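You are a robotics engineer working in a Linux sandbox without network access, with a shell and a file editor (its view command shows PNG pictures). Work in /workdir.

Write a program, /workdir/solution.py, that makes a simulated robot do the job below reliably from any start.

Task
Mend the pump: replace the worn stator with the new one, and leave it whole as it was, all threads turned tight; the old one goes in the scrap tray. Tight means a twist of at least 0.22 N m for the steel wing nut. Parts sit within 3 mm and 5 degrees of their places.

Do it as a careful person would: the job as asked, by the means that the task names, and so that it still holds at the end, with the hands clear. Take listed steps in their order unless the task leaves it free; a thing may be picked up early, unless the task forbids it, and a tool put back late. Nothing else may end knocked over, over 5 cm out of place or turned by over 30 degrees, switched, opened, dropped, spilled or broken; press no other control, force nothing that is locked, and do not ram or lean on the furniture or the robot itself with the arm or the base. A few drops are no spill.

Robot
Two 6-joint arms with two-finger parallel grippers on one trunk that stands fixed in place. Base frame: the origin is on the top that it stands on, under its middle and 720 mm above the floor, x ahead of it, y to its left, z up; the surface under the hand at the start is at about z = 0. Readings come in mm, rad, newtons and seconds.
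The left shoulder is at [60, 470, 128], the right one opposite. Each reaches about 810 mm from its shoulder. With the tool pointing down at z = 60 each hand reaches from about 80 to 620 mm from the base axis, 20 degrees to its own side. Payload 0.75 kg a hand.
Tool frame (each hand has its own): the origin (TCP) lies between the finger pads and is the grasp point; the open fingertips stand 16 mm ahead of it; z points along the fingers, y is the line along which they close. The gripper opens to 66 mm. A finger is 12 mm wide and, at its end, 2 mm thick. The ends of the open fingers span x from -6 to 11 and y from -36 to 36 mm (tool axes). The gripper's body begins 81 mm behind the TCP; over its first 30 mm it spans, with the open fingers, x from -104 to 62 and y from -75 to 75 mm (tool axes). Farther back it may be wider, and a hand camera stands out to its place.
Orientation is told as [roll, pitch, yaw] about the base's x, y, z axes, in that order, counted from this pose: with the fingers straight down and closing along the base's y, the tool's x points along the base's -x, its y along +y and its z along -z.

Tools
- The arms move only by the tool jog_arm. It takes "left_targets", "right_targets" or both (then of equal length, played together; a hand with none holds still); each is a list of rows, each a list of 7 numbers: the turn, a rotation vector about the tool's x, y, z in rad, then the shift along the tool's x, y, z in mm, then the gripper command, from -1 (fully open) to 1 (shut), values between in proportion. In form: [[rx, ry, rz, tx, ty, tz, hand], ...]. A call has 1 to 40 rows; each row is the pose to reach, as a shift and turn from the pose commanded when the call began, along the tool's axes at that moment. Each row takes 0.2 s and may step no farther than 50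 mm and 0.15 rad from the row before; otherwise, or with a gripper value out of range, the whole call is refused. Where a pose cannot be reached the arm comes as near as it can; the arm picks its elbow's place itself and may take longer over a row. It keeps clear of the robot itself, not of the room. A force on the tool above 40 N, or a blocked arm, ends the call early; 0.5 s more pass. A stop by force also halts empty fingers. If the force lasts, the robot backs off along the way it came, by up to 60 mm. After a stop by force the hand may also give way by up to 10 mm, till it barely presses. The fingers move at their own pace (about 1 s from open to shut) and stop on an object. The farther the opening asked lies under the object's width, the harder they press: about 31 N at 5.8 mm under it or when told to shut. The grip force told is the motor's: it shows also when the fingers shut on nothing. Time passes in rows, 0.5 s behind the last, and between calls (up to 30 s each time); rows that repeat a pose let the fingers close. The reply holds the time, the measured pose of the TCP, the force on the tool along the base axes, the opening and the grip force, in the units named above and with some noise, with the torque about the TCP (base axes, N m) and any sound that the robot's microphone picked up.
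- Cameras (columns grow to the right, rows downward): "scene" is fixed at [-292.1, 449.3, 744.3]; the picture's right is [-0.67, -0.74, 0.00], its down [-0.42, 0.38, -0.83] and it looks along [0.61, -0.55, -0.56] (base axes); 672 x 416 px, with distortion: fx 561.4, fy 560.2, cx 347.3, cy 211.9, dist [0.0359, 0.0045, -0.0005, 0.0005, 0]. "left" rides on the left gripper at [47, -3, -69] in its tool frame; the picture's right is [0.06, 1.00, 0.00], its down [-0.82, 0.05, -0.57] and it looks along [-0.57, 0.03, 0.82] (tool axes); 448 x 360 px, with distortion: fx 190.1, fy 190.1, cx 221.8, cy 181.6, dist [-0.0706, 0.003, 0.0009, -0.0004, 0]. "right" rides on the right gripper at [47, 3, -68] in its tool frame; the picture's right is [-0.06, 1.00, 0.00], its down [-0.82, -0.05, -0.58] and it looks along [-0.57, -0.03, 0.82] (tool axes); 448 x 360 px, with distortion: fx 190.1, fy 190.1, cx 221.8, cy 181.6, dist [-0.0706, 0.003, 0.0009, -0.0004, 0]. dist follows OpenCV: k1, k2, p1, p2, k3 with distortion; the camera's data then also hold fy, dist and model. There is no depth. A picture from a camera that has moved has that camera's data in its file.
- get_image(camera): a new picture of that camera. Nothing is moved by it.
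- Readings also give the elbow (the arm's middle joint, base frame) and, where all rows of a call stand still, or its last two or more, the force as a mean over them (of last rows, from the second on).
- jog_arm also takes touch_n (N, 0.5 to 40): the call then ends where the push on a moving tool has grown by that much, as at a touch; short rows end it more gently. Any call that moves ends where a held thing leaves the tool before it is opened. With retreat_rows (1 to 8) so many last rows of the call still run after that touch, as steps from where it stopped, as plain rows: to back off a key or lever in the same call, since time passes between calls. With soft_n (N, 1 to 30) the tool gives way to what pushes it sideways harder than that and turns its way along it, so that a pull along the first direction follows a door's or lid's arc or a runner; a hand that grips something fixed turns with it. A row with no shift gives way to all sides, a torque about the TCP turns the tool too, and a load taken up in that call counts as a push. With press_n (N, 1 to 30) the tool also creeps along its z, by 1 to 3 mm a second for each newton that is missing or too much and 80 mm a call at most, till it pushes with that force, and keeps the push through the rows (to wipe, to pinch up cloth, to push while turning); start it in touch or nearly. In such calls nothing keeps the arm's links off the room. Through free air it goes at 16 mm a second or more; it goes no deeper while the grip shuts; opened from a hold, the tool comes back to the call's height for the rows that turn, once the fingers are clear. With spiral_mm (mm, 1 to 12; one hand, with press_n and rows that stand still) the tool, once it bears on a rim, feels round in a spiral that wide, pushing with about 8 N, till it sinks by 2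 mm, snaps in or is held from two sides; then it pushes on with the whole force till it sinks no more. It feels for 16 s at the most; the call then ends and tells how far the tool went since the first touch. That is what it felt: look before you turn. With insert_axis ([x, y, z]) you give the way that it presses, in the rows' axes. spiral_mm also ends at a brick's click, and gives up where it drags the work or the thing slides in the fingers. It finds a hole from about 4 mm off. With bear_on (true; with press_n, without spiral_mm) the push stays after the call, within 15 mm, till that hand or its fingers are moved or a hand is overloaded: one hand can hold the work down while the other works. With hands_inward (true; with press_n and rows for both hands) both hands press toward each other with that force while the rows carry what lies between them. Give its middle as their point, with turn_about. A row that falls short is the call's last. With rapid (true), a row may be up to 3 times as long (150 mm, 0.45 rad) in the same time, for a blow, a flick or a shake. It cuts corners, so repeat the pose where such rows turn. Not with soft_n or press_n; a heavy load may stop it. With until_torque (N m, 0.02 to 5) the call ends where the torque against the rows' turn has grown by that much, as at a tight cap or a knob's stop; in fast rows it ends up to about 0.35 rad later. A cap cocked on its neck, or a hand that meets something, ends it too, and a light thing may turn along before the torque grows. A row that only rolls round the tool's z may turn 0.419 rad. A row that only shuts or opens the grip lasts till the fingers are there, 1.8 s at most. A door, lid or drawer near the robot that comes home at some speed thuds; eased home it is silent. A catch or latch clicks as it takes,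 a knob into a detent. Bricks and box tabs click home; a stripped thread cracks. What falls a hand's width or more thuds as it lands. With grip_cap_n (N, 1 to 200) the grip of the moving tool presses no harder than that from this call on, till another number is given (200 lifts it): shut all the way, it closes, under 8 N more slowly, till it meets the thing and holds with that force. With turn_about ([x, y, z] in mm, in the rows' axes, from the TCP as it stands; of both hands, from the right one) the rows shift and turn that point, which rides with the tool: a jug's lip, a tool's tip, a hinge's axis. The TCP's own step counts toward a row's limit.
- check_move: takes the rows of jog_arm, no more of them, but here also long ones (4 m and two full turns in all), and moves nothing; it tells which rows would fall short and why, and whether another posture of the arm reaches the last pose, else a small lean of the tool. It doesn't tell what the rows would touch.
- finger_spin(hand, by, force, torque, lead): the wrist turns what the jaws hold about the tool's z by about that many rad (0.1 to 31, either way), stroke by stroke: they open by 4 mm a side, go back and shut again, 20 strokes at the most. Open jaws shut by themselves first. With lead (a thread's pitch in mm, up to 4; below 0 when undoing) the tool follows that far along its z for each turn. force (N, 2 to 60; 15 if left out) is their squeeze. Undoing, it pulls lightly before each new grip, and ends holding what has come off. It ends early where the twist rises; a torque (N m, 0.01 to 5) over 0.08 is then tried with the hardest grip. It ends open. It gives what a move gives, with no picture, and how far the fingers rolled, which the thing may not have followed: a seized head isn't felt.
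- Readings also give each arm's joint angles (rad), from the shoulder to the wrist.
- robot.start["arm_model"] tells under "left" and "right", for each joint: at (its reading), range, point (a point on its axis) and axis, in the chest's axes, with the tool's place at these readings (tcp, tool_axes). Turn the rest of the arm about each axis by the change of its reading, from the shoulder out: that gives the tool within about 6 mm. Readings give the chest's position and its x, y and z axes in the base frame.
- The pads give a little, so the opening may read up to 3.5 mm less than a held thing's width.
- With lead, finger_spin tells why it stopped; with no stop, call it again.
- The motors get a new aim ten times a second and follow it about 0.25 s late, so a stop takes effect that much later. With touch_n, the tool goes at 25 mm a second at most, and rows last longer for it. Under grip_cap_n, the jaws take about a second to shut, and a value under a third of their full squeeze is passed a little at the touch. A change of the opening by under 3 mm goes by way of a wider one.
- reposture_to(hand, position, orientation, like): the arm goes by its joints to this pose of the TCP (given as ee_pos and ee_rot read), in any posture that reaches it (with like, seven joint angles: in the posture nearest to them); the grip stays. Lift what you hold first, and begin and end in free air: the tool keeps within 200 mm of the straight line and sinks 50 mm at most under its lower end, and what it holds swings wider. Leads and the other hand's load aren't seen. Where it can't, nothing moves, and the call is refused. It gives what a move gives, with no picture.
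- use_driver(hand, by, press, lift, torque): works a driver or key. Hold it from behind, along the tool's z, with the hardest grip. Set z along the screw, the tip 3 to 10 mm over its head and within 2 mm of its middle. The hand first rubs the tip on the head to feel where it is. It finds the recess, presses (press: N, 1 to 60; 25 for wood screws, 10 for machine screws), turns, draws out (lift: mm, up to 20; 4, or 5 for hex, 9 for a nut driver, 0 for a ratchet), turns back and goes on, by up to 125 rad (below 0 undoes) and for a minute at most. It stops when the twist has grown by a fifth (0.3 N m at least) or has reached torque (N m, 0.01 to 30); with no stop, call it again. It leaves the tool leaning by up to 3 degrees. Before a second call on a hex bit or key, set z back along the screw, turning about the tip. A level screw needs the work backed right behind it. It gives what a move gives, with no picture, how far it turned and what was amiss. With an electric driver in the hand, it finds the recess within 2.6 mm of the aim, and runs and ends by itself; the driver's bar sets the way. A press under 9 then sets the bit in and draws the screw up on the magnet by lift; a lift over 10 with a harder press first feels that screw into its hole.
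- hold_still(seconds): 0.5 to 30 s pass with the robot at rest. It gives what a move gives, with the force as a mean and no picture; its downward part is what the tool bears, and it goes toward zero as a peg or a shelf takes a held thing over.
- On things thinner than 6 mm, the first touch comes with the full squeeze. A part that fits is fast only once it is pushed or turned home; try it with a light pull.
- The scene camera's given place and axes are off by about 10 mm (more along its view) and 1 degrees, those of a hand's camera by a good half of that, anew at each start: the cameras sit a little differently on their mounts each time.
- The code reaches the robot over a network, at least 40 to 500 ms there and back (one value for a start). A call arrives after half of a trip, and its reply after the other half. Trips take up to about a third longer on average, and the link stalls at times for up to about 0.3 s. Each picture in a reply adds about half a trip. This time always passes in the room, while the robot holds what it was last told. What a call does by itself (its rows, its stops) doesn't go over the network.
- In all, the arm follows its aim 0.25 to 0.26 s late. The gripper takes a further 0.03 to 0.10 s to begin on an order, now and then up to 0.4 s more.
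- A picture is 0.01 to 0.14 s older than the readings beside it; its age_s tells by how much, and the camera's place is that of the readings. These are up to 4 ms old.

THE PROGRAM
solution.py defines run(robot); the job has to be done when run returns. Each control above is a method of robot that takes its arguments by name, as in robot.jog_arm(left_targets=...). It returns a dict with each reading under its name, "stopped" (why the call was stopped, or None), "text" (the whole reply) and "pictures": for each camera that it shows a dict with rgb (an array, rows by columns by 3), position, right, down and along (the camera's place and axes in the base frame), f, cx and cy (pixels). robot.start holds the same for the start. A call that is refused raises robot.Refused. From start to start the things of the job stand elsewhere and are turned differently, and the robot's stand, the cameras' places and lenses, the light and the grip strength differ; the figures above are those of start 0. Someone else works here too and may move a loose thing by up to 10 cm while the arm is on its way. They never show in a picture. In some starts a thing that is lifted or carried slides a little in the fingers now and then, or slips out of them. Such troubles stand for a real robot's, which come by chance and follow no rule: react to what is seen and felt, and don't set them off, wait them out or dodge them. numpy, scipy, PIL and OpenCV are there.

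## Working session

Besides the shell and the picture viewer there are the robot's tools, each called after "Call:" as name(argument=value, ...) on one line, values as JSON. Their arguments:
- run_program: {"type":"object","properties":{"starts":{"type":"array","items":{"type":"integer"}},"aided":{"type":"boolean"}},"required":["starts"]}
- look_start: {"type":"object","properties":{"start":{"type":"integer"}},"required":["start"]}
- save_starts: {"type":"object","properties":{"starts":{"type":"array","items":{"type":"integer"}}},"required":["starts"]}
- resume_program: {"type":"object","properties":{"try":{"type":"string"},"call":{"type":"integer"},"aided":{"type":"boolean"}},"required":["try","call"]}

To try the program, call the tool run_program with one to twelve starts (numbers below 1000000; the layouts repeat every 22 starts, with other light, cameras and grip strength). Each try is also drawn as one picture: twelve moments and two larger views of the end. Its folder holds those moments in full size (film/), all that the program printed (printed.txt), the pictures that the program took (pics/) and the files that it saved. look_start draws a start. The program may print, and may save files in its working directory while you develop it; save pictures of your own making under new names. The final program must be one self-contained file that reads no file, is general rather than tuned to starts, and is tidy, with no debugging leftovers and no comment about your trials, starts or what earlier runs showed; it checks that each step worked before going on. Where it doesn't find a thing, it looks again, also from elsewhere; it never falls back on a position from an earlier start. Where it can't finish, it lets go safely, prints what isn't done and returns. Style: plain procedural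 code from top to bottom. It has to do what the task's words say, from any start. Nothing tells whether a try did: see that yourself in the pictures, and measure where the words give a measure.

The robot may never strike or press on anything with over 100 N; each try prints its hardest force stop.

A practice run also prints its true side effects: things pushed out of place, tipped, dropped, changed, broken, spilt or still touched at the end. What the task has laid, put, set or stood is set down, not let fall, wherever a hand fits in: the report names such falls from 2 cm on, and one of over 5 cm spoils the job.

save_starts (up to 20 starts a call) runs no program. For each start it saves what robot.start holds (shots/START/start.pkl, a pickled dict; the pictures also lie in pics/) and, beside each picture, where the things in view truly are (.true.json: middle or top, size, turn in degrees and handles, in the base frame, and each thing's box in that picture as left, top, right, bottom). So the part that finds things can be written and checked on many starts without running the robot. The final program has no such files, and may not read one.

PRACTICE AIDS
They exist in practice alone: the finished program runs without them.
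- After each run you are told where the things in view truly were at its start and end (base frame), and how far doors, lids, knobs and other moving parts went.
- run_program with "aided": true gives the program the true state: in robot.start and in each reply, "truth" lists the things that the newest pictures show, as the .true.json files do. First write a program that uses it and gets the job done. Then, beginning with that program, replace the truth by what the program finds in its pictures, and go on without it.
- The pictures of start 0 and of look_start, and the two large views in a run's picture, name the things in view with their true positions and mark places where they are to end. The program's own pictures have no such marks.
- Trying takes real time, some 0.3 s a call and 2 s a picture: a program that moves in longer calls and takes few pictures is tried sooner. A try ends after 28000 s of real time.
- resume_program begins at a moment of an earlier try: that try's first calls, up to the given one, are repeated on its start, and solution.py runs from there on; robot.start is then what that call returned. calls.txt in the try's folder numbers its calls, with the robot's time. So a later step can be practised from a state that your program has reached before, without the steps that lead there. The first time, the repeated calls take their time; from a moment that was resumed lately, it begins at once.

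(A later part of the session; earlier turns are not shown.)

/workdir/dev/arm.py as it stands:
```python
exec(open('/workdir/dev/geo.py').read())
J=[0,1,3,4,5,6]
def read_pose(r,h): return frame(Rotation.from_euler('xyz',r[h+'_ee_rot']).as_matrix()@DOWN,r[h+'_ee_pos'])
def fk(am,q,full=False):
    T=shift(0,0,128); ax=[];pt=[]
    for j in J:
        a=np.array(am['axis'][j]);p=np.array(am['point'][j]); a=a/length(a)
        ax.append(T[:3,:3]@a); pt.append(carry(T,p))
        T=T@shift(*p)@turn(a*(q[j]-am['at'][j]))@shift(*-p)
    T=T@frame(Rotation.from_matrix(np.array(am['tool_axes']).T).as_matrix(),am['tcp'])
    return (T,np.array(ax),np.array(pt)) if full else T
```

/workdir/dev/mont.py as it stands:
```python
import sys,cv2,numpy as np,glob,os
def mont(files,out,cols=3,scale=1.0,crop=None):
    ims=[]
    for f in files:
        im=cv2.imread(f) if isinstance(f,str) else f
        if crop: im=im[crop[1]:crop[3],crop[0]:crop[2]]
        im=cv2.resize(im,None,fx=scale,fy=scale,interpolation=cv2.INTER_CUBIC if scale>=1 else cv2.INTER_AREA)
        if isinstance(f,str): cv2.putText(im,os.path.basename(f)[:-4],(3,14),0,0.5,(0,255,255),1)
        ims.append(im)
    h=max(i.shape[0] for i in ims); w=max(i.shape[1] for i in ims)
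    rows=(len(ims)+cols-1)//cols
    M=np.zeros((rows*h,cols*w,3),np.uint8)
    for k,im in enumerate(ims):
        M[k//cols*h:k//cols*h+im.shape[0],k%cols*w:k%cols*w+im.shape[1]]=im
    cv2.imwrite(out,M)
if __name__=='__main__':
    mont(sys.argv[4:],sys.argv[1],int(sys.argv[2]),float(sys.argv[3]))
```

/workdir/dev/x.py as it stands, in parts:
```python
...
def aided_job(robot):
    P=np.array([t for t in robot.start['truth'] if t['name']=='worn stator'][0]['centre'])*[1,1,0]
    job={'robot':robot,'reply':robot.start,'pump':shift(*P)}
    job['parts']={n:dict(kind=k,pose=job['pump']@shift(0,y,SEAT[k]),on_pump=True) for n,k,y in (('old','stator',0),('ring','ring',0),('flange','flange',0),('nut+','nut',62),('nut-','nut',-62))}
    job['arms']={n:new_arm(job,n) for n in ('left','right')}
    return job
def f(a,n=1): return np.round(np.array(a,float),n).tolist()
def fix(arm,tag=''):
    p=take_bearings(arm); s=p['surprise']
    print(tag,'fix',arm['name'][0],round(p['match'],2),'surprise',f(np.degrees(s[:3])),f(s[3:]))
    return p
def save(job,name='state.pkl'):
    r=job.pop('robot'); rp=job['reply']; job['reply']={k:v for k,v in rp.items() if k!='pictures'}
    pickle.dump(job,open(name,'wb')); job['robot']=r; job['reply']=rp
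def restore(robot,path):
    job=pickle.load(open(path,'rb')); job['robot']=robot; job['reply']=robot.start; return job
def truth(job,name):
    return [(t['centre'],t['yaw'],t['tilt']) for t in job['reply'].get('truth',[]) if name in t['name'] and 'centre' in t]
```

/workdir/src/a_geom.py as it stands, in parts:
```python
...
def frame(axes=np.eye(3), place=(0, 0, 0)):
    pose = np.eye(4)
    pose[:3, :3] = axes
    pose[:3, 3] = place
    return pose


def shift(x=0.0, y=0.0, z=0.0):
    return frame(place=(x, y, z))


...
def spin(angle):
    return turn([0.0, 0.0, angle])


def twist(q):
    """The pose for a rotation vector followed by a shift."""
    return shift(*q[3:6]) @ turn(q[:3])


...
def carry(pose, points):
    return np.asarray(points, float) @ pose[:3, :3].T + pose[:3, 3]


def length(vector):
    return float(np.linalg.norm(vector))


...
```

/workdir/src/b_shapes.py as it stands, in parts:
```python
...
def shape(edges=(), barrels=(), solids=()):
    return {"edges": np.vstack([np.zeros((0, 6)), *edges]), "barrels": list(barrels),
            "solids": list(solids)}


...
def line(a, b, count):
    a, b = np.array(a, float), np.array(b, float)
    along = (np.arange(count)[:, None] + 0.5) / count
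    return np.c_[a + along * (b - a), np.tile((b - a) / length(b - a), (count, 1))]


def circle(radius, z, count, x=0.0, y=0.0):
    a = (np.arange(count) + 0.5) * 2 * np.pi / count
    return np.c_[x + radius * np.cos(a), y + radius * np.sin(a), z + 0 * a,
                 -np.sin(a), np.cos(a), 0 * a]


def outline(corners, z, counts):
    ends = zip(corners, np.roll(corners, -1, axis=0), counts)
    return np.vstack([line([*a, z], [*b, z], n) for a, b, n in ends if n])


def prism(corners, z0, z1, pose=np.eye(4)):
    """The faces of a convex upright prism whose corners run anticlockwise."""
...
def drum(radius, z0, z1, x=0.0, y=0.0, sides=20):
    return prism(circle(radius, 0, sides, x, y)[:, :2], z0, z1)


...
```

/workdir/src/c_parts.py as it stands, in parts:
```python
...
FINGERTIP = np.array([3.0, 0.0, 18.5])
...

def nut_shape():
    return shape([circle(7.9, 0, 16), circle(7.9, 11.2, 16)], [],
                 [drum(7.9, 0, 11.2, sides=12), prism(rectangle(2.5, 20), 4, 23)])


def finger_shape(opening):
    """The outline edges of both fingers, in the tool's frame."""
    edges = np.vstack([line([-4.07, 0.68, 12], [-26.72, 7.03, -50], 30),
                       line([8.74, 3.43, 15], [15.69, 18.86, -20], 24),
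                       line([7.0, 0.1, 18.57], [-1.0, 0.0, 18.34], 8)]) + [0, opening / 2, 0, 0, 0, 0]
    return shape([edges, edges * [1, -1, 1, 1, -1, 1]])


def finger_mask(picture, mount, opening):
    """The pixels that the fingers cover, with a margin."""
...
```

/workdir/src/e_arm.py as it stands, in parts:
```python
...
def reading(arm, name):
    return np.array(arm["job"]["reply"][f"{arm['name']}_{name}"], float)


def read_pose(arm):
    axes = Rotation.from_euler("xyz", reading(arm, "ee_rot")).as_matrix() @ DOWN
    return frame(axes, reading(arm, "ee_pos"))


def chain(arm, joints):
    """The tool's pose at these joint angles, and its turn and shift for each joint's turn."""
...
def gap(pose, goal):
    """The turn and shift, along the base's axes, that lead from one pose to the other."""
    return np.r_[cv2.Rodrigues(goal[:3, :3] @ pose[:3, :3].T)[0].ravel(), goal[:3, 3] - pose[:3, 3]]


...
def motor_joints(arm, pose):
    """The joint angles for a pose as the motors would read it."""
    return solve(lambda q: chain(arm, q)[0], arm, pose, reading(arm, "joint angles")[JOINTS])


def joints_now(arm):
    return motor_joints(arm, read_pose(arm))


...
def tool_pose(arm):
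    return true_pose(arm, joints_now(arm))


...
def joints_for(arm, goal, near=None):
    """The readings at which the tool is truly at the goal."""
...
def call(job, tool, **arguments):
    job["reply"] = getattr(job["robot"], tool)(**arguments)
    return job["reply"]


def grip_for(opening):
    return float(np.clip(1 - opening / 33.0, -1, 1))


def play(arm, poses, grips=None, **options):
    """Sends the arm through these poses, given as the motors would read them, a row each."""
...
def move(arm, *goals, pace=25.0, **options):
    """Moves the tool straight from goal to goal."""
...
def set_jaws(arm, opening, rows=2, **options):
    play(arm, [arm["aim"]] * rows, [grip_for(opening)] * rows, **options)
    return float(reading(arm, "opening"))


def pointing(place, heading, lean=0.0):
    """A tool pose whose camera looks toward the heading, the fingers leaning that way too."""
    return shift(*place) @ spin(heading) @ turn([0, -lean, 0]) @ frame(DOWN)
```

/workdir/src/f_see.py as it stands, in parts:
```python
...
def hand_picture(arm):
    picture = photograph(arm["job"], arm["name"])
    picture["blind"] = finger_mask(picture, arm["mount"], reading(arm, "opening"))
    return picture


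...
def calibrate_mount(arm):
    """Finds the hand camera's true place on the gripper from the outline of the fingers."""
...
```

```bash
cd /workdir && for f in dev/lib.py dev/x.py dev/nutfit.py dev/geo.py solution.py; do echo "#### $f"; cat $f; done
```

```text
#### dev/lib.py
import glob,os,pickle,sys,json
for _f in sorted(glob.glob('/workdir/src/*.py')):
    exec(compile(open(_f).read(),_f,'exec'))
np.set_printoptions(suppress=True,precision=2,linewidth=200)
sys.path.insert(0,'/workdir/dev')
from mont import mont
def draw(picture,scene,scale=3,crop=None,cols=((0,0,255),(255,0,0),(0,160,0),(255,0,255),(0,200,200),(255,255,0),(0,128,255))):
    im=cv2.resize(picture['rgb'][:,:,::-1].copy(),None,fx=scale,fy=scale,interpolation=cv2.INTER_CUBIC)
    seen=in_sight(picture,scene); allp=[]
    for k,((b,T),e) in enumerate(zip(scene,seen)):
        if not len(e): continue
        px=project(picture,carry(T,e[:,:3])); allp.append(px)
        for u,v in (px+0.5)*scale-0.5: cv2.circle(im,(int(round(u*16)),int(round(v*16))),16,cols[k%len(cols)],-1,cv2.LINE_AA,4)
    if crop and allp:
        a=np.vstack(allp); c=(a.min(0)+a.max(0))/2*scale
        w,h=crop; x0=int(np.clip(c[0]-w/2,0,im.shape[1]-w)); y0=int(np.clip(c[1]-h/2,0,im.shape[0]-h))
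        im=im[y0:y0+h,x0:x0+w]
    return im
#### dev/x.py
# helpers for experiments (run inside the robot process)
import os
os.environ['OMP_NUM_THREADS']='1'; os.environ['OPENBLAS_NUM_THREADS']='1'
exec(open('/workdir/dev/lib.py').read())
def aided_job(robot):
    P=np.array([t for t in robot.start['truth'] if t['name']=='worn stator'][0]['centre'])*[1,1,0]
    job={'robot':robot,'reply':robot.start,'pump':shift(*P)}
    job['parts']={n:dict(kind=k,pose=job['pump']@shift(0,y,SEAT[k]),on_pump=True) for n,k,y in (('old','stator',0),('ring','ring',0),('flange','flange',0),('nut+','nut',62),('nut-','nut',-62))}
    job['arms']={n:new_arm(job,n) for n in ('left','right')}
    return job
def f(a,n=1): return np.round(np.array(a,float),n).tolist()
def fix(arm,tag=''):
    p=take_bearings(arm); s=p['surprise']
    print(tag,'fix',arm['name'][0],round(p['match'],2),'surprise',f(np.degrees(s[:3])),f(s[3:]))
    return p
def save(job,name='state.pkl'):
    r=job.pop('robot'); rp=job['reply']; job['reply']={k:v for k,v in rp.items() if k!='pictures'}
    pickle.dump(job,open(name,'wb')); job['robot']=r; job['reply']=rp
def restore(robot,path):
    job=pickle.load(open(path,'rb')); job['robot']=robot; job['reply']=robot.start; return job
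def truth(job,name):
    return [(t['centre'],t['yaw'],t['tilt']) for t in job['reply'].get('truth',[]) if name in t['name'] and 'centre' in t]
#### dev/nutfit.py
exec(open('/workdir/dev/arm.py').read())
PS={(l['run'],l['k']):l for l in pickle.load(open('/workdir/dev/poses005.pkl','rb'))}
L=[l for l in load(['005_start*']) if l['k']%26>=5]
N=dict(t=2.1,tb=2.2,r0=8,z0=5,r1=20,z1=15,z2=20.5,r3=17,z3=23,r4=11,r5=6.5,hub=7.9,hz=11.2,hole=4.2,hb=7.9)
def nm(n):
    w=np.array([[n['r0'],n['z0']],[n['r1'],n['z1']],[n['r1'],n['z2']],[n['r3'],n['z3']],[n['r4'],n['z3']],[n['r5'],n['hz']]])
    e=[circle(n['hub'],n['hz'],24),circle(n['hb'],0,20),circle(n['hole'],n['hz'],12)]; s=[drum(n['hub'],0,n['hz'],sides=12)]
    for side in (0,np.pi):
        T=spin(side)@frame([[0,0,1],[1,0,0],[0,1,0]])
        l=np.vstack([outline(w,x,[6,3,2,3,6,0]) for x in (-n['t'],n['t'])]+[line([*c,-n['t']],[*c,n['t']],2) for c in w[1:5]])
        e.append(np.c_[carry(T,l[:,:3]),l[:,3:]@T[:3,:3].T]); s.append(prism(w,-n['t'],n['t'],T))
    return shape(e,[(0,0,n['hub'],1,n['hz']-1,4)],s)
for l in L:
    darkmask(l['pic']); T=PS[l['run'],l['k']]['T']; y=62 if l['hand']=='left' else -62
    l['T']=T@shift(0,y,140); l['others']=[(SHAPES['flange'],T@shift(0,0,128))]; l['sig']=[1e-4]*3+[1e-2]*3
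L=[l for l in L if l['T'][2,3]<190]; print(len(L))
N=ba(L,N,nm,[k for k in N if k!='tb'],[1.5,1,1,1,1,1])
print({k:round(float(v),2) for k,v in N.items()})
#### dev/geo.py
exec(open('/workdir/dev/lib.py').read())
G=dict(px=60,py=90,pz=5,sx=48,sy=78,sz=9,sr=4,gw=38,gr=5,gt=10,gy=78,g0=32,g1=44,foot=38,footz=6,rod=4,rod_top=150,
       st=26,ring0=116,fw=26,fr=8,ft=9,fy=75.5,f0=128,f1=140,sp=17,sp2=16,sp_top=179,sp_in=11,hub=8,hub_top=150)
def loz(g,w,r,t,y,z,n): return outline(lozenge(g[w],g[r],g[t],g[y]),z,[n,0,n,n//5,n,0,n,n//5])
def model(g):
    plate=rectangle(g['px'],g['py']); green=lozenge(g['gw'],g['gr'],g['gt'],g['gy']); fl=lozenge(g['fw'],g['fr'],g['ft'],g['fy'])
    e=[outline(plate,g['pz'],[40,28,40,28]),loz(g,'gw','gr','gt','gy',g['g1'],20),loz(g,'gw','gr','gt','gy',g['g0'],20),circle(g['foot'],g['footz'],40),
       circle(g['st'],g['g1'],40),circle(g['st'],g['ring0'],40),loz(g,'fw','fr','ft','fy',g['f0'],20),loz(g,'fw','fr','ft','fy',g['f1'],20),
       circle(g['sp2'],g['sp_top'],30),circle(g['sp_in'],g['sp_top'],24),circle(g['sp'],g['f1'],24)]
    b=[(0,0,g['st'],g['g1'],g['f0'],20),(0,0,g['sp'],g['f1']+2,g['f1']+20,8)]
    s=[prism(plate,0,g['pz']),prism(green,g['g0'],g['g1']),drum(28,0,g['g0']),drum(g['st'],g['g1'],g['f0']),prism(fl,g['f0'],g['f1']),drum(min(g['sp'],g['sp2']),g['f1'],g['sp_top'])]
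    for y in (-62,62):
        b.append((0,y,g['rod'],g['g1']+2,g['f0'],20))
        e+=[circle(g['hub'],g['hub_top'],16,0,y),circle(g['hub'],g['f1'],16,0,y)]
        s+=[drum(g['rod'],g['g1'],g['f0'],0,y,10),drum(g['hub'],g['f1'],g['hub_top'],0,y,12),prism(rectangle(2.5,20)+[0,y],144,163)]
    return shape(e,b,s)
def load(runs):
    out=[]
    for f in sorted(sum([glob.glob(f'/workdir/runs/{r}/log.pkl') for r in runs],[])):
        d=pickle.load(open(f,'rb'))
        for k,l in enumerate(d['log']):
            l['run']=f.split('/')[-2]; l['k']=k; l['arm_model']=d['start']['arm_model']; out.append(l)
    return out
def darkmask(pic):
    g=pic['rgb'].astype(np.float32); m=np.median(g[:150].max(2))
    d=((g.max(2)<0.5*m)&(g.max(2)-g.min(2)<22)).astype(np.uint8)
    n,lab=cv2.connectedComponents(cv2.morphologyEx(d,cv2.MORPH_OPEN,np.ones((5,5))))
    keep=set(lab[-1])|set(lab[250:,0])|set(lab[250:,-1]); keep.discard(0)
    pic['blind']=cv2.dilate(np.isin(lab,list(keep)).astype(np.uint8),np.ones((7,7)))>0
def coarse(pic,scene,span=30,rolls=np.radians([-4,-2,0,2,4])):
    """best camera rotation (rotvec in camera frame) by oriented gradient correlation"""
    t=cv2.GaussianBlur(tones(pic),(0,0),1.0)
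    gx=cv2.Sobel(t,cv2.CV_32F,1,0)/8; gy=cv2.Sobel(t,cv2.CV_32F,0,1)/8
    a,b,c=(gx*gx).sum(2),(gx*gy).sum(2),(gy*gy).sum(2)
    n=a+c+3*2.0**2
    A=np.dstack([(a-c)/n,2*b/n])
    if 'blind' in pic: A[pic['blind']]=0
    seen=in_sight(pic,scene); X=np.vstack([carry(T,e[:,:3]) for (_,T),e in zip(scene,seen)])
    px=pixels_of(pic,scene,seen); nr=normals_of(pic,scene,seen,px); N=np.c_[nr[:,0]**2-nr[:,1]**2,2*nr[:,0]*nr[:,1]]
    st=np.arange(-span,span+1,1.5)/190; best=(-9,None)
    P=lambda w:project(pic,X@turn(w)[:3,:3].T)
    jx=(P([1e-3,0,0])-px)/1e-3; jy=(P([0,1e-3,0])-px)/1e-3
    U,V=[g.ravel() for g in np.meshgrid(st,st)]
    for r in rolls:
        M=(P([0,0,r])[None]+U[:,None,None]*jx+V[:,None,None]*jy).astype(np.float32)
        sc=(cv2.remap(A,M,None,cv2.INTER_LINEAR)*N).sum(2).mean(1); i=sc.argmax()
        if sc[i]>best[0]: best=(sc[i],[U[i],V[i],r])
    return best
def keepmask(pic,scene,k=0):
    b,T=scene[k]; eye=inverse(T)[:3,3]; e=edges_from(b,eye); s=in_sight(pic,scene)[k]
    key=lambda a:[hash(r.tobytes()) for r in a]
    S=set(key(s)); return np.array([x in S for x in key(e)])
def ba(L,G,model,free,reaches,intr=False,prior=None,fixpose=False):
    """L: items with pic,T (cam<-body); optional 'others' occluding scene"""
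    G=dict(G)
    for reach in reaches:
        m=model(G); ms=[model({**G,f:G[f]+0.01}) for f in free]
        nf=len(free); H=np.eye(nf)*0.05; b=np.zeros(nf); keep=[]; tot=[]
        for l in L:
            pic,T=l['pic'],l['T']; eye=inverse(T)[:3,3]
            km=keepmask(pic,[(m,T)]+l.get('others',[])); e=edges_from(m,eye)[km]
            if km.sum()<8: keep.append(None); continue
            P=lambda e,T,p=pic:project(p,carry(T,e[:,:3]))
            px=P(e,T); nr=normals_of(pic,[(m,T)],[e],px)
            off,w=nearest_edges(pic,px,nr,reach)
            D=lambda p,h:((p-px)*nr).sum(1)/h
            Jg=np.array([D(P(edges_from(mm,eye)[km],T),0.01) for mm in ms]).T
            Jp=np.array([D(P(e,T@twist(np.eye(6)[i]*h)),h) for i,h in enumerate([1e-5]*3+[1e-3]*3)]).T
            w=w/(1+(off/(0.7*reach))**2)**2
            sg=np.array(l.get('sig',[.05]*3+[10]*3))
            Hpp=(Jp.T*w)@Jp+np.diag(1/sg**2); Hgp=(Jg.T*w)@Jp; bp=(Jp.T*w)@off
            Hi=np.linalg.inv(Hpp)
            H+=(Jg.T*w)@Jg-Hgp@Hi@Hgp.T; b+=(Jg.T*w)@off-Hgp@Hi@bp
            keep.append((Hi,Hgp,bp)); tot.append(np.abs(off)); l['res']=np.median(np.abs(off))
        dg=np.linalg.solve(H,b)
        for f,d in zip(free,dg): G[f]+=d
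        for l,k in zip(L,keep):
            if k: l['T']=l['T']@twist(k[0]@(k[2]-k[1].T@dg))
        print(reach,'median res',np.median(np.concatenate(tot)).round(3),'max step',np.abs(dg).max().round(3))
    return G
#### solution.py
exec(open('/workdir/dev/x.py').read())
def run(robot):
    job=aided_job(robot); P=job['pump'][:3,3]
    L,R=job['arms']['left'],job['arms']['right']
    move(L,pointing([260,300,300],0))
    rng=np.random.default_rng(0); log=[]
    def err(T): g=gap(T,read_pose(R)); return g
    def rec(tag,T): log.append((tag,err(T),joints_now(R)-motor_joints(R,T),joints_now(R)-motor_joints(R,R['aim'])))
    for trial in range(5):
        T=pointing([277,-62-40*trial,215]+rng.normal(0,3,3),1.0+0.2*trial)
        q=motor_joints(R,T)
        move(R,shift(*rng.normal(0,15,2),20)@T); move(R,T); rec('plain',T)
        for k in range(4):
            a=motor_joints(R,R['aim']); play(R,[chain(R,a+q-joints_now(R))[0]]*2); rec(f'int{k}',T)
        for name,amp,n in (('dA',[10,30,22,12,12,10],14),('dB',[14,40,28,14,14,12],24)):
            move(R,shift(*rng.normal(0,10,2),10)@T)
            move(R,T)
            play(R,[chain(R,q+np.array(amp)*[1,1,-1,1,1,1]/1000*(1-k/n)*(-1)**k)[0] for k in range(n+1)]); rec(name,T)
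        for name,n,back in (('ilc_slow',5,np.zeros(6)),('ilc_fast',1,np.zeros(6)),('ilc_all',2,np.array([20,0,0,25,0,20])/1000)):
            c=np.zeros(6)
            qu=motor_joints(R,shift(0,0,22)@T)+back
            for k in range(5):
                up=[chain(R,qu+c)[0]]*3
                play(R,up+[chain(R,qu+(q-qu)*(i+1)/n+c)[0] for i in range(n)]+[chain(R,q+c)[0]]); rec(f'{name}{k}',T)
                c+=(q-joints_now(R))*(1 if k==0 else 0.6)
    pickle.dump(log,open('log.pkl','wb'))
```

```bash
cd /workdir && python3 - <<'E'
s=open('src/c_parts.py').read()
a=s.index('def nut_shape'); b=s.index('def finger_shape')
s=s[:a]+'''def nut_shape():
    wing = np.array([[8.9, 4.0], [19.9, 13.5], [19.9, 20.4], [17.1, 22.6], [11.0, 22.6], [6.3, 11.35]])
    edges = [circle(7.95, 11.35, 24), circle(7.95, 0, 20), circle(4.24, 11.35, 12)]
    solids = [drum(7.95, 0, 11.35, sides=12)]
    for side in (0, np.pi):
        upright = spin(side) @ frame([[0, 0, 1], [1, 0, 0], [0, 1, 0]])
        rim = np.vstack([outline(wing, x, [6, 3, 2, 3, 6, 0]) for x in (-1.95, 1.95)]
                        + [line([*corner, -1.95], [*corner, 1.95], 2) for corner in wing[1:5]])
        edges.append(np.c_[carry(upright, rim[:, :3]), rim[:, 3:] @ upright[:3, :3].T])
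        solids.append(prism(wing, -1.95, 1.95, upright))
    return shape(edges, [(0, 0, 7.95, 1, 10, 4)], solids)


'''+s[b:]
open('src/c_parts.py','w').write(s)
E
cat >> src/e_arm.py <<'E'


def settle(arm, goal, across=0.7, along=1.5, tries=5):
    """Corrects the aim until the tool rests at the goal; returns the miss that is left."""
    wanted = joints_for(arm, goal)
    for attempt in range(tries + 1):
        miss = gap(tool_pose(arm), goal)[3:]
        if attempt == tries or (length(miss[:2]) < across and abs(miss[2]) < along):
            return miss
        joints = motor_joints(arm, arm["aim"]) + wanted - joints_now(arm)
        play(arm, [chain(arm, joints)[0]] * 2)
E
cat > solution.py <<'E'
exec(open('/workdir/dev/x.py').read())
def run(robot):
    job=aided_job(robot); P=job['pump'][:3,3]
    L,R=job['arms']['left'],job['arms']['right']
    move(L,pointing([260,300,300],0))
    print('mount',calibrate_mount(R))
    N=P+[0,-62,0]
    for pl,h in ((N+[-30,-30,260],0.6),(N+[-10,-10,220],0.3),(N+[-3,0,200],0.0)):
        move(R,pointing(pl,h)); fix(R)
    set_jaws(R,50)
    G=pointing(N+[0,0,152],0)@shift(*-FINGERTIP)
    move(R,shift(0,0,18)@G); print(f(settle(R,shift(0,0,18)@G))); fix(R); print(f(settle(R,shift(0,0,18)@G)));
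    save(job)
    print(f(joints_now(R),2))
    play(R,[shift(0,0,-6*k)@R['aim'] for k in (1,2,3,3)]); print('miss',f(gap(tool_pose(R),G)[3:])); fix(R); print('miss',f(gap(tool_pose(R),G)[3:]))
    save(job,'state2.pkl')
    print(set_jaws(R,0,rows=3)); fix(R); print(job['reply']['text'])
    r=call(job,'finger_spin',hand='right',by=-6.28,force=30,torque=0.6,lead=-1.25)
    print(r['text']); print({k:v for k,v in r.items() if k not in('text','truth','pictures')}); print(truth(job,'nut')); fix(R)
E
```

```text
(no output)
```

Call:
run_program(starts=[0], aided=true)

```text
start 0: the program ran to its end; ended at 55 s after 27 calls; force stops 0; side effects: none; picture: runs/009_start0/film.png
truly, at the start (base frame, mm): new stator middle [370.0, 200.0, 36.0], turned -101.0 degrees; pump seal ring middle [277.0, 0.0, 122.0], turned -90.0 degrees; pump outlet flange middle [277.0, 0.0, 153.0], turned -90.0 degrees; steel wing nut middle [277.0, 62.0, 151.0], turned -90.0 degrees; steel wing nut middle [277.0, -62.0, 151.0], turned -90.0 degrees; worn stator middle [277.0, 0.0, 80.0], turned -90.0 degrees; scrap tray top [219.0, -249.0, 4.0], turned -120.0 degrees; scrap tray middle [219.0, -249.0, 20.0], turned -120.0 degrees; mould yoke middle [325.0, 369.0, 9.0], turned -90.0 degrees
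truly, at the end (base frame, mm): new stator middle [370.0, 200.0, 36.0], turned -101.0 degrees; pump seal ring middle [277.0, 0.0, 122.0], turned -90.0 degrees; pump outlet flange middle [277.0, 0.0, 154.0], turned -90.0 degrees; steel wing nut middle [277.0, 62.0, 151.0], turned -90.0 degrees; steel wing nut middle [277.0, -62.0, 153.0], turned -95.0 degrees; worn stator middle [277.0, 0.0, 80.0], turned -90.0 degrees; scrap tray top [219.0, -249.0, 4.0], turned -120.0 degrees; scrap tray middle [219.0, -249.0, 20.0], turned -120.0 degrees; mould yoke middle [325.0, 369.0, 9.0], turned -90.0 degrees; mould yoke middle [325.0, 425.0, 9.0], turned -90.0 degrees; mould partition middle [242.0, 487.0, 29.0], turned -90.0 degrees; mould partition middle [328.0, 487.0, 29.0], turned -90.0 degrees; mould partition middle [242.0, 529.0, 29.0], turned -90.0 degrees; mould partition middle [328.0, 529.0, 29.0], turned -90.0 degrees; mould partition middle [242.0, 571.0, 29.0], turned -90.0 degrees; mould partition middle [328.0, 571.0, 29.0], turned -90.0 degrees
t_torque: [-0.02, 0.02, 0.0]
left_opening: 65.8
left_grip_force: 0.1
left_joint angles: [0.705, -0.305, 0.0, 1.651, 0.005, 1.794, 0.707]
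left_elbow: [33.2, 491.5, 431.6]
right_ee_pos: [279.3, -55.5, 169.5]
right_ee_rot: [0.026, -0.028, 0.04]
right_contact_force: [-0.9, -2.3, 2.5]
right_mean force: [-0.49, -2.45, 2.74]
right_wrist_torque: [-0.03, 0.06, 0.0]
right_opening: 38.6
right_grip_force: 31.2
right_joint angles: [1.089, 0.365, 0.0, 1.267, -0.01, 1.475, 1.049]
right_elbow: [135.2, -326.1, 386.2]
right joints allow a turn about the tool's z of: [1.92, -4.014]
chest position: [0.1, 0.1, 128.0]
chest axes: [[1.0, 0.0, 0.0], [0.0, 1.0, 0.0], [0.0, 0.0, 1.0]]
time_s: 54.3
left_ee_pos: [256.8, 301.7, 298.8]
left_ee_rot: [-0.007, 0.0, 0.002]
left_contact_force: [-0.1, -1.2, -0.2]
left_mean force: [0.36, -0.21, 0.49]
left_wrist_torque: [-0.02, 0.03, -0.01]
left_opening: 65.8
left_grip_force: 0.1
left_joint angles: [0.703, -0.307, 0.0, 1.655, 0.005, 1.791, 0.705]
left_elbow: [34.5, 491.2, 432.8]
right_ee_pos: [270.0, -55.1, 171.2]
right_ee_rot: [-0.026, 0.021, -3.121]
right_contact_force: [0.2, 0.7, 0.8]
right_mean force: [0.06, -0.19, -0.07]
right_wrist_torque: [-0.02, 0.03, 0.01]
right_opening: 58.7
right_grip_force: 0.1
right_joint angles: [1.105, 0.351, 0.0, 1.279, -0.007, 1.477, -2.058]
right_elbow: [129.9, -326.7, 390.5]
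chest position: [0.1, 0.1, 128.0]
chest axes: [[1.0, 0.0, 0.0], [0.0, 1.0, 0.0], [0.0, 0.0, 1.0]]
fingers rolled: -6.283
strokes: 3
{'stopped': None, 'time_s': 54.3, 'left_ee_pos': [256.8, 301.7, 298.8], 'left_ee_rot': [-0.007, 0.0, 0.002], 'left_contact_force': [-0.1, -1.2, -0.2], 'left_mean force': [0.36, -0.21, 0.49], 'left_wrist_torque': [-0.02, 0.03, -0.01], 'left_opening': 65.8, 'left_grip_force': 0.1, 'left_joint angles': [0.703, -0.307, 0.0, 1.655, 0.005, 1.791, 0.705], 'left_elbow': [34.5, 491.2, 432.8], 'right_ee_pos': [270.0, -55.1, 171.2], 'right_ee_rot': [-0.026, 0.021, -3.121], 'right_contact_force': [0.2, 0.7, 0.8], 'right_mean force': [0.06, -0.19, -0.07], 'right_wrist_torque': [-0.02, 0.03, 0.01], 'right_opening': 58.7, 'right_grip_force': 0.1, 'right_joint angles': [1.105, 0.351, 0.0, 1.279, -0.007, 1.477, -2.058], 'right_elbow': [129.9, -326.7, 390.5], 'chest position': [0.1, 0.1, 128.0], 'chest axes': [[1.0, 0.0, 0.0], [0.0, 1.0, 0.0], [0.0, 0.0, 1.0]], 'fingers rolled': -6.283, 'strokes': 3}
[([277.0, 62.0, 151.0], -90.0, 0), ([277.0, -62.0, 153.0], -95.0, 0)]
 fix r 0.68 surprise [-0.2, 0.2, -0.1] [-0.4, -0.2, 0.7]
```

```bash
cd /workdir && cat runs/009_start0/calls.txt | cut -c1-200; head -20 runs/009_start0/printed.txt; ls runs/009_start0/pics; python3 dev/mont.py /tmp/m.png 3 1.2 $(ls runs/009_start0/pics/*right.png | tail -6)
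```

```text
1 2.5 s jog_arm
2 4.3 s jog_arm
3 4.4 s get_image
4 6.1 s jog_arm
5 6.2 s get_image
6 8.6 s jog_arm
7 8.7 s get_image
8 11.3 s jog_arm
9 11.4 s get_image
10 14.0 s jog_arm
11 14.1 s get_image
12 15.7 s jog_arm
13 16.7 s jog_arm
14 17.7 s jog_arm
15 18.8 s jog_arm
16 18.9 s get_image
17 20.1 s jog_arm
18 21.1 s jog_arm
19 22.2 s jog_arm
20 23.2 s jog_arm
21 24.2 s jog_arm
22 25.6 s jog_arm
23 25.7 s get_image
24 27.6 s jog_arm
25 27.7 s get_image
26 54.3 s finger_spin
27 54.4 s get_image
mount 0.950310536793798
 fix r 0.85 surprise [-1.4, 1.4, -2.8] [4.5, -6.6, 2.6]
 fix r 0.84 surprise [0.1, -0.0, 0.0] [-1.0, 0.4, 0.4]
 fix r 0.83 surprise [-0.1, -0.1, 0.1] [-0.2, 0.2, 0.3]
[0.4, -0.2, 1.3]
 fix r 0.81 surprise [0.1, -0.0, -0.0] [0.2, 0.2, -0.4]
[-1.8, -1.9, 0.2]
[1.09, 0.36, 1.22, -0.01, 1.52, 1.05]
miss [-2.2, -3.4, -4.1]
 fix r 0.81 surprise [-0.0, 0.1, -0.1] [-0.0, 0.1, -0.1]
miss [-2.1, -3.4, -4.0]
38.6
 fix r 0.82 surprise [0.0, 0.0, 0.1] [-0.0, 0.3, -0.0]
time_s: 27.6
left_ee_pos: [257.1, 301.1, 299.3]
left_ee_rot: [-0.006, 0.0, 0.002]
left_contact_force: [0.4, -0.6, 1.0]
left_mean force: [0.24, -0.45, 0.26]
left_wrist_torque: [-0.02, 0.02, 0.0]
left_opening: 65.8
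000_left.json
000_left.png
000_right.json
000_right.png
000_scene.json
000_scene.png
003_right.json
003_right.png
006_right.json
006_right.png
008_right.json
008_right.png
011_right.json
011_right.png
013_right.json
013_right.png
019_right.json
019_right.png
027_right.json
027_right.png
030_right.json
030_right.png
033_right.json
033_right.png
```

View /tmp/m.png

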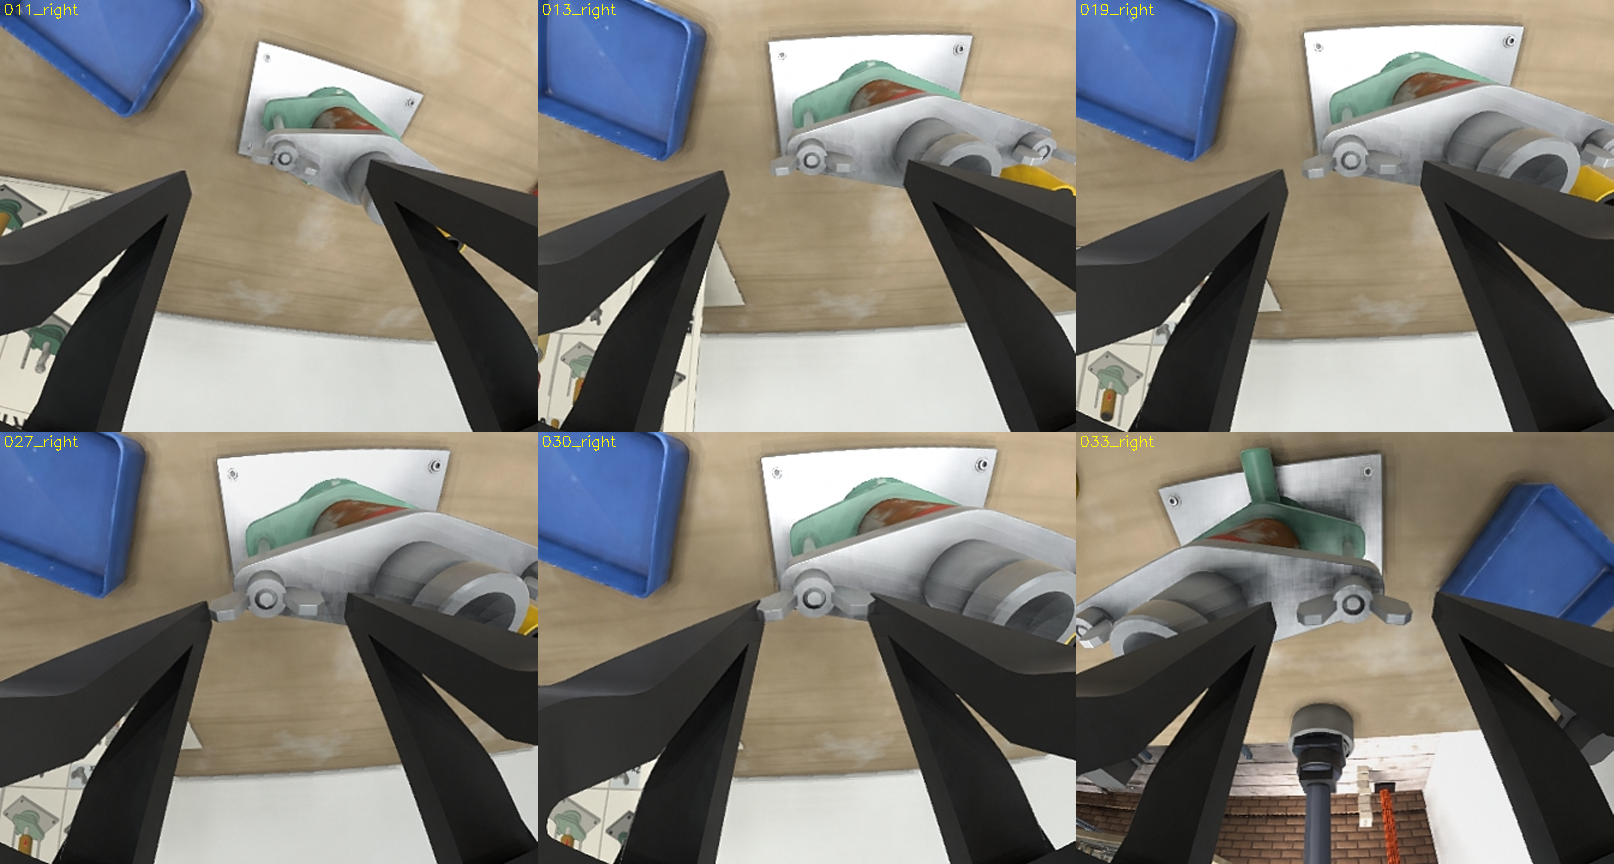

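```bash
cd /workdir && cat > solution.py <<'E'
exec(open('/workdir/dev/x.py').read())
import time
def run(robot):
    job=restore(robot,'/workdir/runs/009_start0/state2.pkl'); P=job['pump'][:3,3]
    L,R=job['arms']['left'],job['arms']['right']
    for k in range(6):
        t0=time.time()
        r=call(job,'finger_spin',hand='right',by=-12.57,force=30,torque=0.6,lead=-1.25)
        print(round(time.time()-t0),r['time_s'],r['text'].split('chest axes')[1].split('\n')[1:],r['stopped'],r['right_opening'],f(tool_pose(R)[:3,3]),r['right_joint angles'][6],truth(job,'nut'))
        p=hand_picture(R)
        if r['right_opening']<45: break
    save(job)
E
```

```text
(no output)
```

Call:
resume_program(try="009_start0", call=27, aided=true)

```text
start 0: the program ran to its end; ended at 245 s after 6 calls; force stops 0; side effects: none; picture: runs/010_start0/film.png
truly, at the start (base frame, mm): new stator middle [370.0, 200.0, 36.0], turned -101.0 degrees; pump seal ring middle [277.0, 0.0, 122.0], turned -90.0 degrees; pump outlet flange middle [277.0, 0.0, 153.0], turned -90.0 degrees; steel wing nut middle [277.0, 62.0, 151.0], turned -90.0 degrees; steel wing nut middle [277.0, -62.0, 151.0], turned -90.0 degrees; worn stator middle [277.0, 0.0, 80.0], turned -90.0 degrees; scrap tray top [219.0, -249.0, 4.0], turned -120.0 degrees; scrap tray middle [219.0, -249.0, 20.0], turned -120.0 degrees; mould yoke middle [325.0, 369.0, 9.0], turned -90.0 degrees
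truly, at the end (base frame, mm): new stator middle [370.0, 200.0, 36.0], turned -101.0 degrees; pump seal ring middle [277.0, 0.0, 122.0], turned -90.0 degrees; pump outlet flange middle [277.0, 0.0, 154.0], turned -90.0 degrees; steel wing nut middle [277.0, 62.0, 151.0], turned -90.0 degrees; steel wing nut middle [288.0, -112.0, 8.0], turned -138.0 degrees; worn stator middle [277.0, 0.0, 80.0], turned -90.0 degrees; scrap tray top [219.0, -249.0, 4.0], turned -120.0 degrees; scrap tray middle [219.0, -249.0, 20.0], turned -120.0 degrees; mould yoke middle [325.0, 369.0, 9.0], turned -90.0 degrees; mould yoke middle [325.0, 425.0, 9.0], turned -90.0 degrees; mould partition middle [242.0, 487.0, 29.0], turned -90.0 degrees; mould partition middle [328.0, 487.0, 29.0], turned -90.0 degrees; mould partition middle [242.0, 529.0, 29.0], turned -90.0 degrees; mould partition middle [328.0, 529.0, 29.0], turned -90.0 degrees; mould partition middle [242.0, 571.0, 29.0], turned -90.0 degrees; mould partition middle [328.0, 571.0, 29.0], turned -90.0 degrees
68 116.1 ['fingers rolled: -12.566', 'strokes: 5'] None 58.7 [275.3, -62.6, 174.7] -2.018 [([277.0, 62.0, 151.0], -90.0, 0), ([277.0, -62.0, 155.0], -97.0, 0)]
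73 179.7 ['fingers rolled: -12.566', 'strokes: 5'] None 58.7 [277.4, -61.4, 171.6] -1.974 [([277.0, 62.0, 151.0], -90.0, 0), ([277.0, -62.0, 158.0], -100.0, 0)]
68 245.2 ['heard: thud', 'fingers rolled: -10.123', 'strokes: 4', 'stopped: the grip shut on nothing'] the grip shut on nothing 0.0 [276.6, -58.6, 173.4] 0.501 [([277.0, 62.0, 151.0], -90.0, 0), ([288.0, -112.0, 8.0], -138.0, 90)]
```

```bash
cd /workdir; ls runs; cat runs/010*/calls.txt | tail -14
```

```text
003_start0
004_start0
005_start0
005_start2
005_start3
005_start4
005_start5
005_start9
006_start9
007_start9
008_start0
008_start9
009_start0
010_start0
20 23.1 s jog_arm
21 24.1 s jog_arm
22 25.5 s jog_arm
23 25.6 s get_image
24 27.5 s jog_arm
25 27.6 s get_image
26 54.0 s finger_spin
27 54.1 s get_image
28 116.1 s finger_spin
29 116.2 s get_image
30 179.7 s finger_spin
31 179.8 s get_image
32 245.2 s finger_spin
33 245.3 s get_image
```

```bash
cd /workdir
cat >> src/e_arm.py <<'E'


def nudge(arm, goal, **options):
    """One short step: shifts the aim by what the tool lacks of the goal."""
    joints = motor_joints(arm, arm["aim"]) + joints_for(arm, goal) - joints_now(arm)
    return play(arm, [chain(arm, joints)[0]] * 2, **options)


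def creep(arm, goal, step=4.0):
    """Goes to the goal in short steps, each of which makes up for the miss of the last."""
    start = tool_pose(arm)[:3, 3]
    count = int(abs(goal[2, 3] - start[2]) / step) + 1
    for k in range(count):
        stopped = nudge(arm, shift(0, 0, (start[2] - goal[2, 3]) * (1 - (k + 1) / count)) @ goal)
        if stopped:
            return stopped
E
cat > solution.py <<'E'
exec(open('/workdir/dev/x.py').read())
import time
def rolls(a0,a1,z0,z1,g):
    n=int(abs(a1-a0)/0.41)+1
    return [[0,0,a0+(a1-a0)*(k+1)/n,0,0,z0+(z1-z0)*(k+1)/n,g] for k in range(n)]
def rows(arm,rs,**o):
    r=call(arm['job'],'jog_arm',**{arm['name']+'_targets':[[float(v) for v in x] for x in rs]},**o)
    arm['aim']=arm['aim']@twist(np.array(rs[-1][:6],float)); arm['grip']=rs[-1][6]
    return r
def st(arm,tag):
    j=arm['job']; r=j['reply']; T=tool_pose(arm)
    print(tag,r['time_s'],r['stopped'],'pos',f(T[:3,3]),'aim-read',f(arm['aim'][:3,3]-read_pose(arm)[:3,3]),'J7',reading(arm,'joint angles')[6],'op',reading(arm,'opening'),'F',f(reading(arm,'contact_force')),'T',reading(arm,'wrist_torque')[2],truth(j,'nut')[-1:],[l for l in r['text'].split('\n') if 'heard' in l])
def run(robot):
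    job=restore(robot,'/workdir/runs/009_start0/state.pkl'); P=job['pump'][:3,3]
    L,R=job['arms']['left'],job['arms']['right']
    N=P+[0,-62,0]
    G=pointing(N+[0,0,152+18.5],0)
    for z in (14,10,6,3,0):
        nudge(R,shift(0,0,z)@G); print(z,f(gap(shift(0,0,z)@G,tool_pose(R))[3:]))
    print(f(settle(R,G,1,1.5)))
    set_jaws(R,0,rows=1); st(R,'grip'); g0=grip_for(48)
    t0=time.time()
    for k in range(10):
        rs=rolls(0,-np.pi,0,-0.625,1); rs+=[rs[-1],rs[-1][:6]+[g0]]+rolls(-np.pi,0,-0.625,-0.625,g0); rs+=[rs[-1],rs[-1][:6]+[1]]
        rows(R,rs); st(R,f'stroke{k}')
    print(time.time()-t0)
    fix(R); print(truth(job,'nut'))
    save(job)
    for k in range(5):
        rows(R,rolls(0,-0.78,0,-0.16,1)); st(R,f'turn{k}')
        rows(R,[[0,0,0,0,0,-8,1]]*3); st(R,'  pull')
        rows(R,[[0,0,0,0,0,8,1]]*3); st(R,'  back')
    fix(R)
E
```

```text
(no output)
```

Call:
resume_program(try="009_start0", call=21, aided=true)

```text
start 0: the program ran to its end; ended at 110 s after 33 calls; force stops 0; side effects: pump nut is still touched; picture: runs/011_start0/film.png
truly, at the start (base frame, mm): new stator middle [370.0, 200.0, 36.0], turned -101.0 degrees; pump seal ring middle [277.0, 0.0, 122.0], turned -90.0 degrees; pump outlet flange middle [277.0, 0.0, 153.0], turned -90.0 degrees; steel wing nut middle [277.0, 62.0, 151.0], turned -90.0 degrees; steel wing nut middle [277.0, -62.0, 151.0], turned -90.0 degrees; worn stator middle [277.0, 0.0, 80.0], turned -90.0 degrees; scrap tray top [219.0, -249.0, 4.0], turned -120.0 degrees; scrap tray middle [219.0, -249.0, 20.0], turned -120.0 degrees; mould yoke middle [325.0, 369.0, 9.0], turned -90.0 degrees
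truly, at the end (base frame, mm): new stator middle [370.0, 200.0, 36.0], turned -101.0 degrees; pump seal ring middle [277.0, 0.0, 122.0], turned -90.0 degrees; pump outlet flange middle [277.0, 0.0, 154.0], turned -90.0 degrees; steel wing nut middle [277.0, 62.0, 151.0], turned -90.0 degrees; steel wing nut middle [277.0, -62.0, 158.0], turned -108.0 degrees; worn stator middle [277.0, 0.0, 80.0], turned -90.0 degrees; scrap tray top [219.0, -249.0, 4.0], turned -120.0 degrees; scrap tray middle [219.0, -249.0, 20.0], turned -120.0 degrees; mould yoke middle [325.0, 369.0, 9.0], turned -90.0 degrees; mould yoke middle [325.0, 425.0, 9.0], turned -90.0 degrees; mould partition middle [242.0, 487.0, 29.0], turned -90.0 degrees; mould partition middle [328.0, 487.0, 29.0], turned -90.0 degrees; mould partition middle [242.0, 529.0, 29.0], turned -90.0 degrees; mould partition middle [328.0, 529.0, 29.0], turned -90.0 degrees; mould partition middle [242.0, 571.0, 29.0], turned -90.0 degrees; mould partition middle [328.0, 571.0, 29.0], turned -90.0 degrees
151.0], -90.0, 0), ([277.0, -62.0, 157.0], 180.0, 0)]
turn0 93.1 None pos [276.6, -62.4, 180.4] aim-read [-1.3, -0.5, 2.6] J7 0.286 op 2.6 F [0.8, 1.1, -0.5] T -0.09 [([277.0, -62.0, 158.0], -137.0, 0)] []
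  pull 94.3 None pos [276.6, -62.2, 180.4] aim-read [-1.6, -1.0, 10.7] J7 0.279 op 2.6 F [2.2, 3.1, -8.8] T -0.01 [([277.0, -62.0, 158.0], -137.0, 0)] []
  back 95.5 None pos [276.6, -62.2, 180.3] aim-read [-1.3, -0.7, 2.8] J7 0.279 op 2.6 F [1.7, 2.1, 3.3] T -0.04 [([277.0, -62.0, 158.0], -137.0, 0)] []
turn1 96.8 stopped in row 2 (right hand): the held thing left the tool; the commanded pose is now the measured one pos [273.7, -59.8, 179.4] aim-read [1.7, -3.1, 3.8] J7 -0.428 op 0.1 F [0.8, 1.3, 0.9] T 0.01 [([277.0, -62.0, 158.0], -108.0, 0)] []
  pull 98.0 None pos [273.0, -61.7, 184.1] aim-read [2.1, -1.5, 7.2] J7 -0.424 op 0.1 F [-1.7, -1.5, -0.9] T 0.04 [([277.0, -62.0, 158.0], -108.0, 0)] []
  back 99.2 None pos [274.3, -59.0, 181.6] aim-read [1.1, -3.9, 1.6] J7 -0.424 op 0.1 F [0.6, 2.0, 1.4] T 0.03 [([277.0, -62.0, 158.0], -108.0, 0)] []
turn2 100.2 None pos [274.6, -59.4, 181.4] aim-read [0.9, -3.5, 1.9] J7 -1.187 op 0.1 F [0.7, 0.7, 1.1] T 0.0 [([277.0, -62.0, 158.0], -108.0, 0)] []
  pull 101.5 None pos [273.2, -61.9, 183.9] aim-read [2.0, -1.2, 7.5] J7 -1.196 op 0.1 F [-0.5, -1.5, -0.7] T 0.0 [([277.0, -62.0, 158.0], -108.0, 0)] []
  back 102.7 None pos [274.7, -59.1, 182.3] aim-read [0.8, -3.8, 1.0] J7 -1.196 op 0.1 F [0.3, 1.3, 0.9] T -0.03 [([277.0, -62.0, 158.0], -108.0, 0)] []
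turn3 103.7 None pos [274.6, -59.1, 182.1] aim-read [1.0, -3.8, 1.4] J7 -1.969 op 0.1 F [-0.1, 1.0, 0.4] T -0.03 [([277.0, -62.0, 158.0], -108.0, 0)] []
  pull 104.9 None pos [273.1, -61.4, 184.8] aim-read [2.2, -1.7, 6.8] J7 -1.979 op 0.1 F [-0.9, -1.3, -1.3] T -0.05 [([277.0, -62.0, 158.0], -108.0, 0)] []
  back 106.1 None pos [274.4, -58.9, 181.5] aim-read [1.2, -4.0, 2.0] J7 -1.979 op 0.1 F [1.1, 2.3, 1.2] T 0.0 [([277.0, -62.0, 158.0], -108.0, 0)] []
turn4 107.1 None pos [274.9, -60.5, 180.6] aim-read [0.6, -2.4, 3.2] J7 -2.751 op 0.1 F [0.6, -0.1, 2.1] T -0.06 [([277.0, -62.0, 158.0], -108.0, 0)] []
  pull 108.4 None pos [273.6, -62.6, 182.0] aim-read [1.6, -0.5, 9.7] J7 -2.756 op 0.1 F [0.0, -1.6, -1.0] T -0.02 [([277.0, -62.0, 158.0], -108.0, 0)] []
  back 109.6 None pos [274.8, -60.5, 180.6] aim-read [0.7, -2.4, 3.2] J7 -2.756 op 0.1 F [0.7, 0.8, 2.4] T -0.04 [([277.0, -62.0, 158.0], -108.0, 0)] []
 fix r 0.64 surprise [-0.3, 0.2, 0.1] [-0.0, -0.3, 0.9]
```

```bash
cd /workdir; cat runs/011*/printed.txt | head -12
```

```text
14 [1.3, 1.3, -1.6]
10 [-0.0, -0.2, -1.1]
6 [-0.3, 0.1, -3.0]
3 [-0.5, -0.2, 0.6]
0 [-0.4, -0.0, 1.3]
[0.4, 0.0, -1.3]
grip 30.3 None pos [276.7, -62.2, 171.8] aim-read [-1.4, -0.7, 5.1] J7 1.049 op 38.9 F [0.8, 3.5, 1.9] T -0.01 [([277.0, -62.0, 151.0], -90.0, 0)] []
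stroke0 36.2 None pos [276.0, -62.3, 172.7] aim-read [-0.7, -0.6, 4.8] J7 1.047 op 39.0 F [0.8, 1.4, -1.2] T 0.01 [([277.0, -62.0, 152.0], 85.0, 0)] []
stroke1 41.9 None pos [275.5, -62.3, 173.4] aim-read [-0.2, -0.7, 4.8] J7 1.045 op 38.7 F [0.5, 0.0, 0.3] T 0.0 [([277.0, -62.0, 153.0], -99.0, 0)] []
stroke2 47.7 None pos [279.1, -74.1, 173.0] aim-read [-4.0, 11.1, 6.1] J7 1.044 op 12.0 F [-3.8, -12.4, 2.5] T 0.09 [([277.0, -62.0, 153.0], 67.0, 0)] []
stroke3 53.9 None pos [274.6, -63.1, 176.1] aim-read [0.6, 0.1, 3.3] J7 1.045 op 3.1 F [-0.5, -1.0, 0.0] T 0.03 [([277.0, -62.0, 154.0], -175.0, 0)] []
stroke4 60.1 None pos [276.4, -62.6, 176.9] aim-read [-1.2, -0.4, 3.1] J7 1.044 op 2.5 F [1.8, 2.4, 0.1] T -0.03 [([277.0, -62.0, 154.0], 1.0, 0)] []
```

```bash
cd /workdir && sed -n 12,22p runs/011*/printed.txt; python3 dev/mont.py /tmp/m.png 2 1.6 $(ls runs/011_start0/pics/*right.png | tail -2)
```

```text
stroke4 60.1 None pos [276.4, -62.6, 176.9] aim-read [-1.2, -0.4, 3.1] J7 1.044 op 2.5 F [1.8, 2.4, 0.1] T -0.03 [([277.0, -62.0, 154.0], 1.0, 0)] []
stroke5 66.8 None pos [275.3, -62.3, 177.5] aim-read [-0.1, -0.7, 3.2] J7 1.047 op 2.5 F [1.0, 0.6, 0.3] T 0.0 [([277.0, -62.0, 155.0], -179.0, 0)] []
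stroke6 73.0 None pos [274.7, -63.1, 178.1] aim-read [0.5, 0.0, 3.2] J7 1.045 op 2.9 F [0.6, 0.6, 0.6] T 0.01 [([277.0, -62.0, 156.0], 5.0, 0)] []
stroke7 79.2 None pos [275.3, -63.0, 178.8] aim-read [-0.1, -0.1, 3.1] J7 1.045 op 2.9 F [0.4, 1.5, 0.0] T 0.02 [([277.0, -62.0, 156.0], -175.0, 0)] []
stroke8 85.4 None pos [275.3, -63.2, 179.7] aim-read [-0.2, 0.1, 2.8] J7 1.047 op 2.9 F [-0.4, -0.8, 0.5] T 0.0 [([277.0, -62.0, 157.0], 5.0, 0)] []
stroke9 91.6 None pos [276.4, -62.3, 180.4] aim-read [-1.3, -0.8, 2.7] J7 1.047 op 2.6 F [1.0, -0.1, 0.3] T 0.05 [([277.0, -62.0, 157.0], 180.0, 0)] []
68.0453565120697
 fix r 0.77 surprise [0.0, 0.1, -0.1] [0.1, 0.4, -0.3]
[([277.0, 62.0, 151.0], -90.0, 0), ([277.0, -62.0, 157.0], 180.0, 0)]
turn0 93.1 None pos [276.6, -62.4, 180.4] aim-read [-1.3, -0.5, 2.6] J7 0.286 op 2.6 F [0.8, 1.1, -0.5] T -0.09 [([277.0, -62.0, 158.0], -137.0, 0)] []
  pull 94.3 None pos [276.6, -62.2, 180.4] aim-read [-1.6, -1.0, 10.7] J7 0.279 op 2.6 F [2.2, 3.1, -8.8] T -0.01 [([277.0, -62.0, 158.0], -137.0, 0)] []
```

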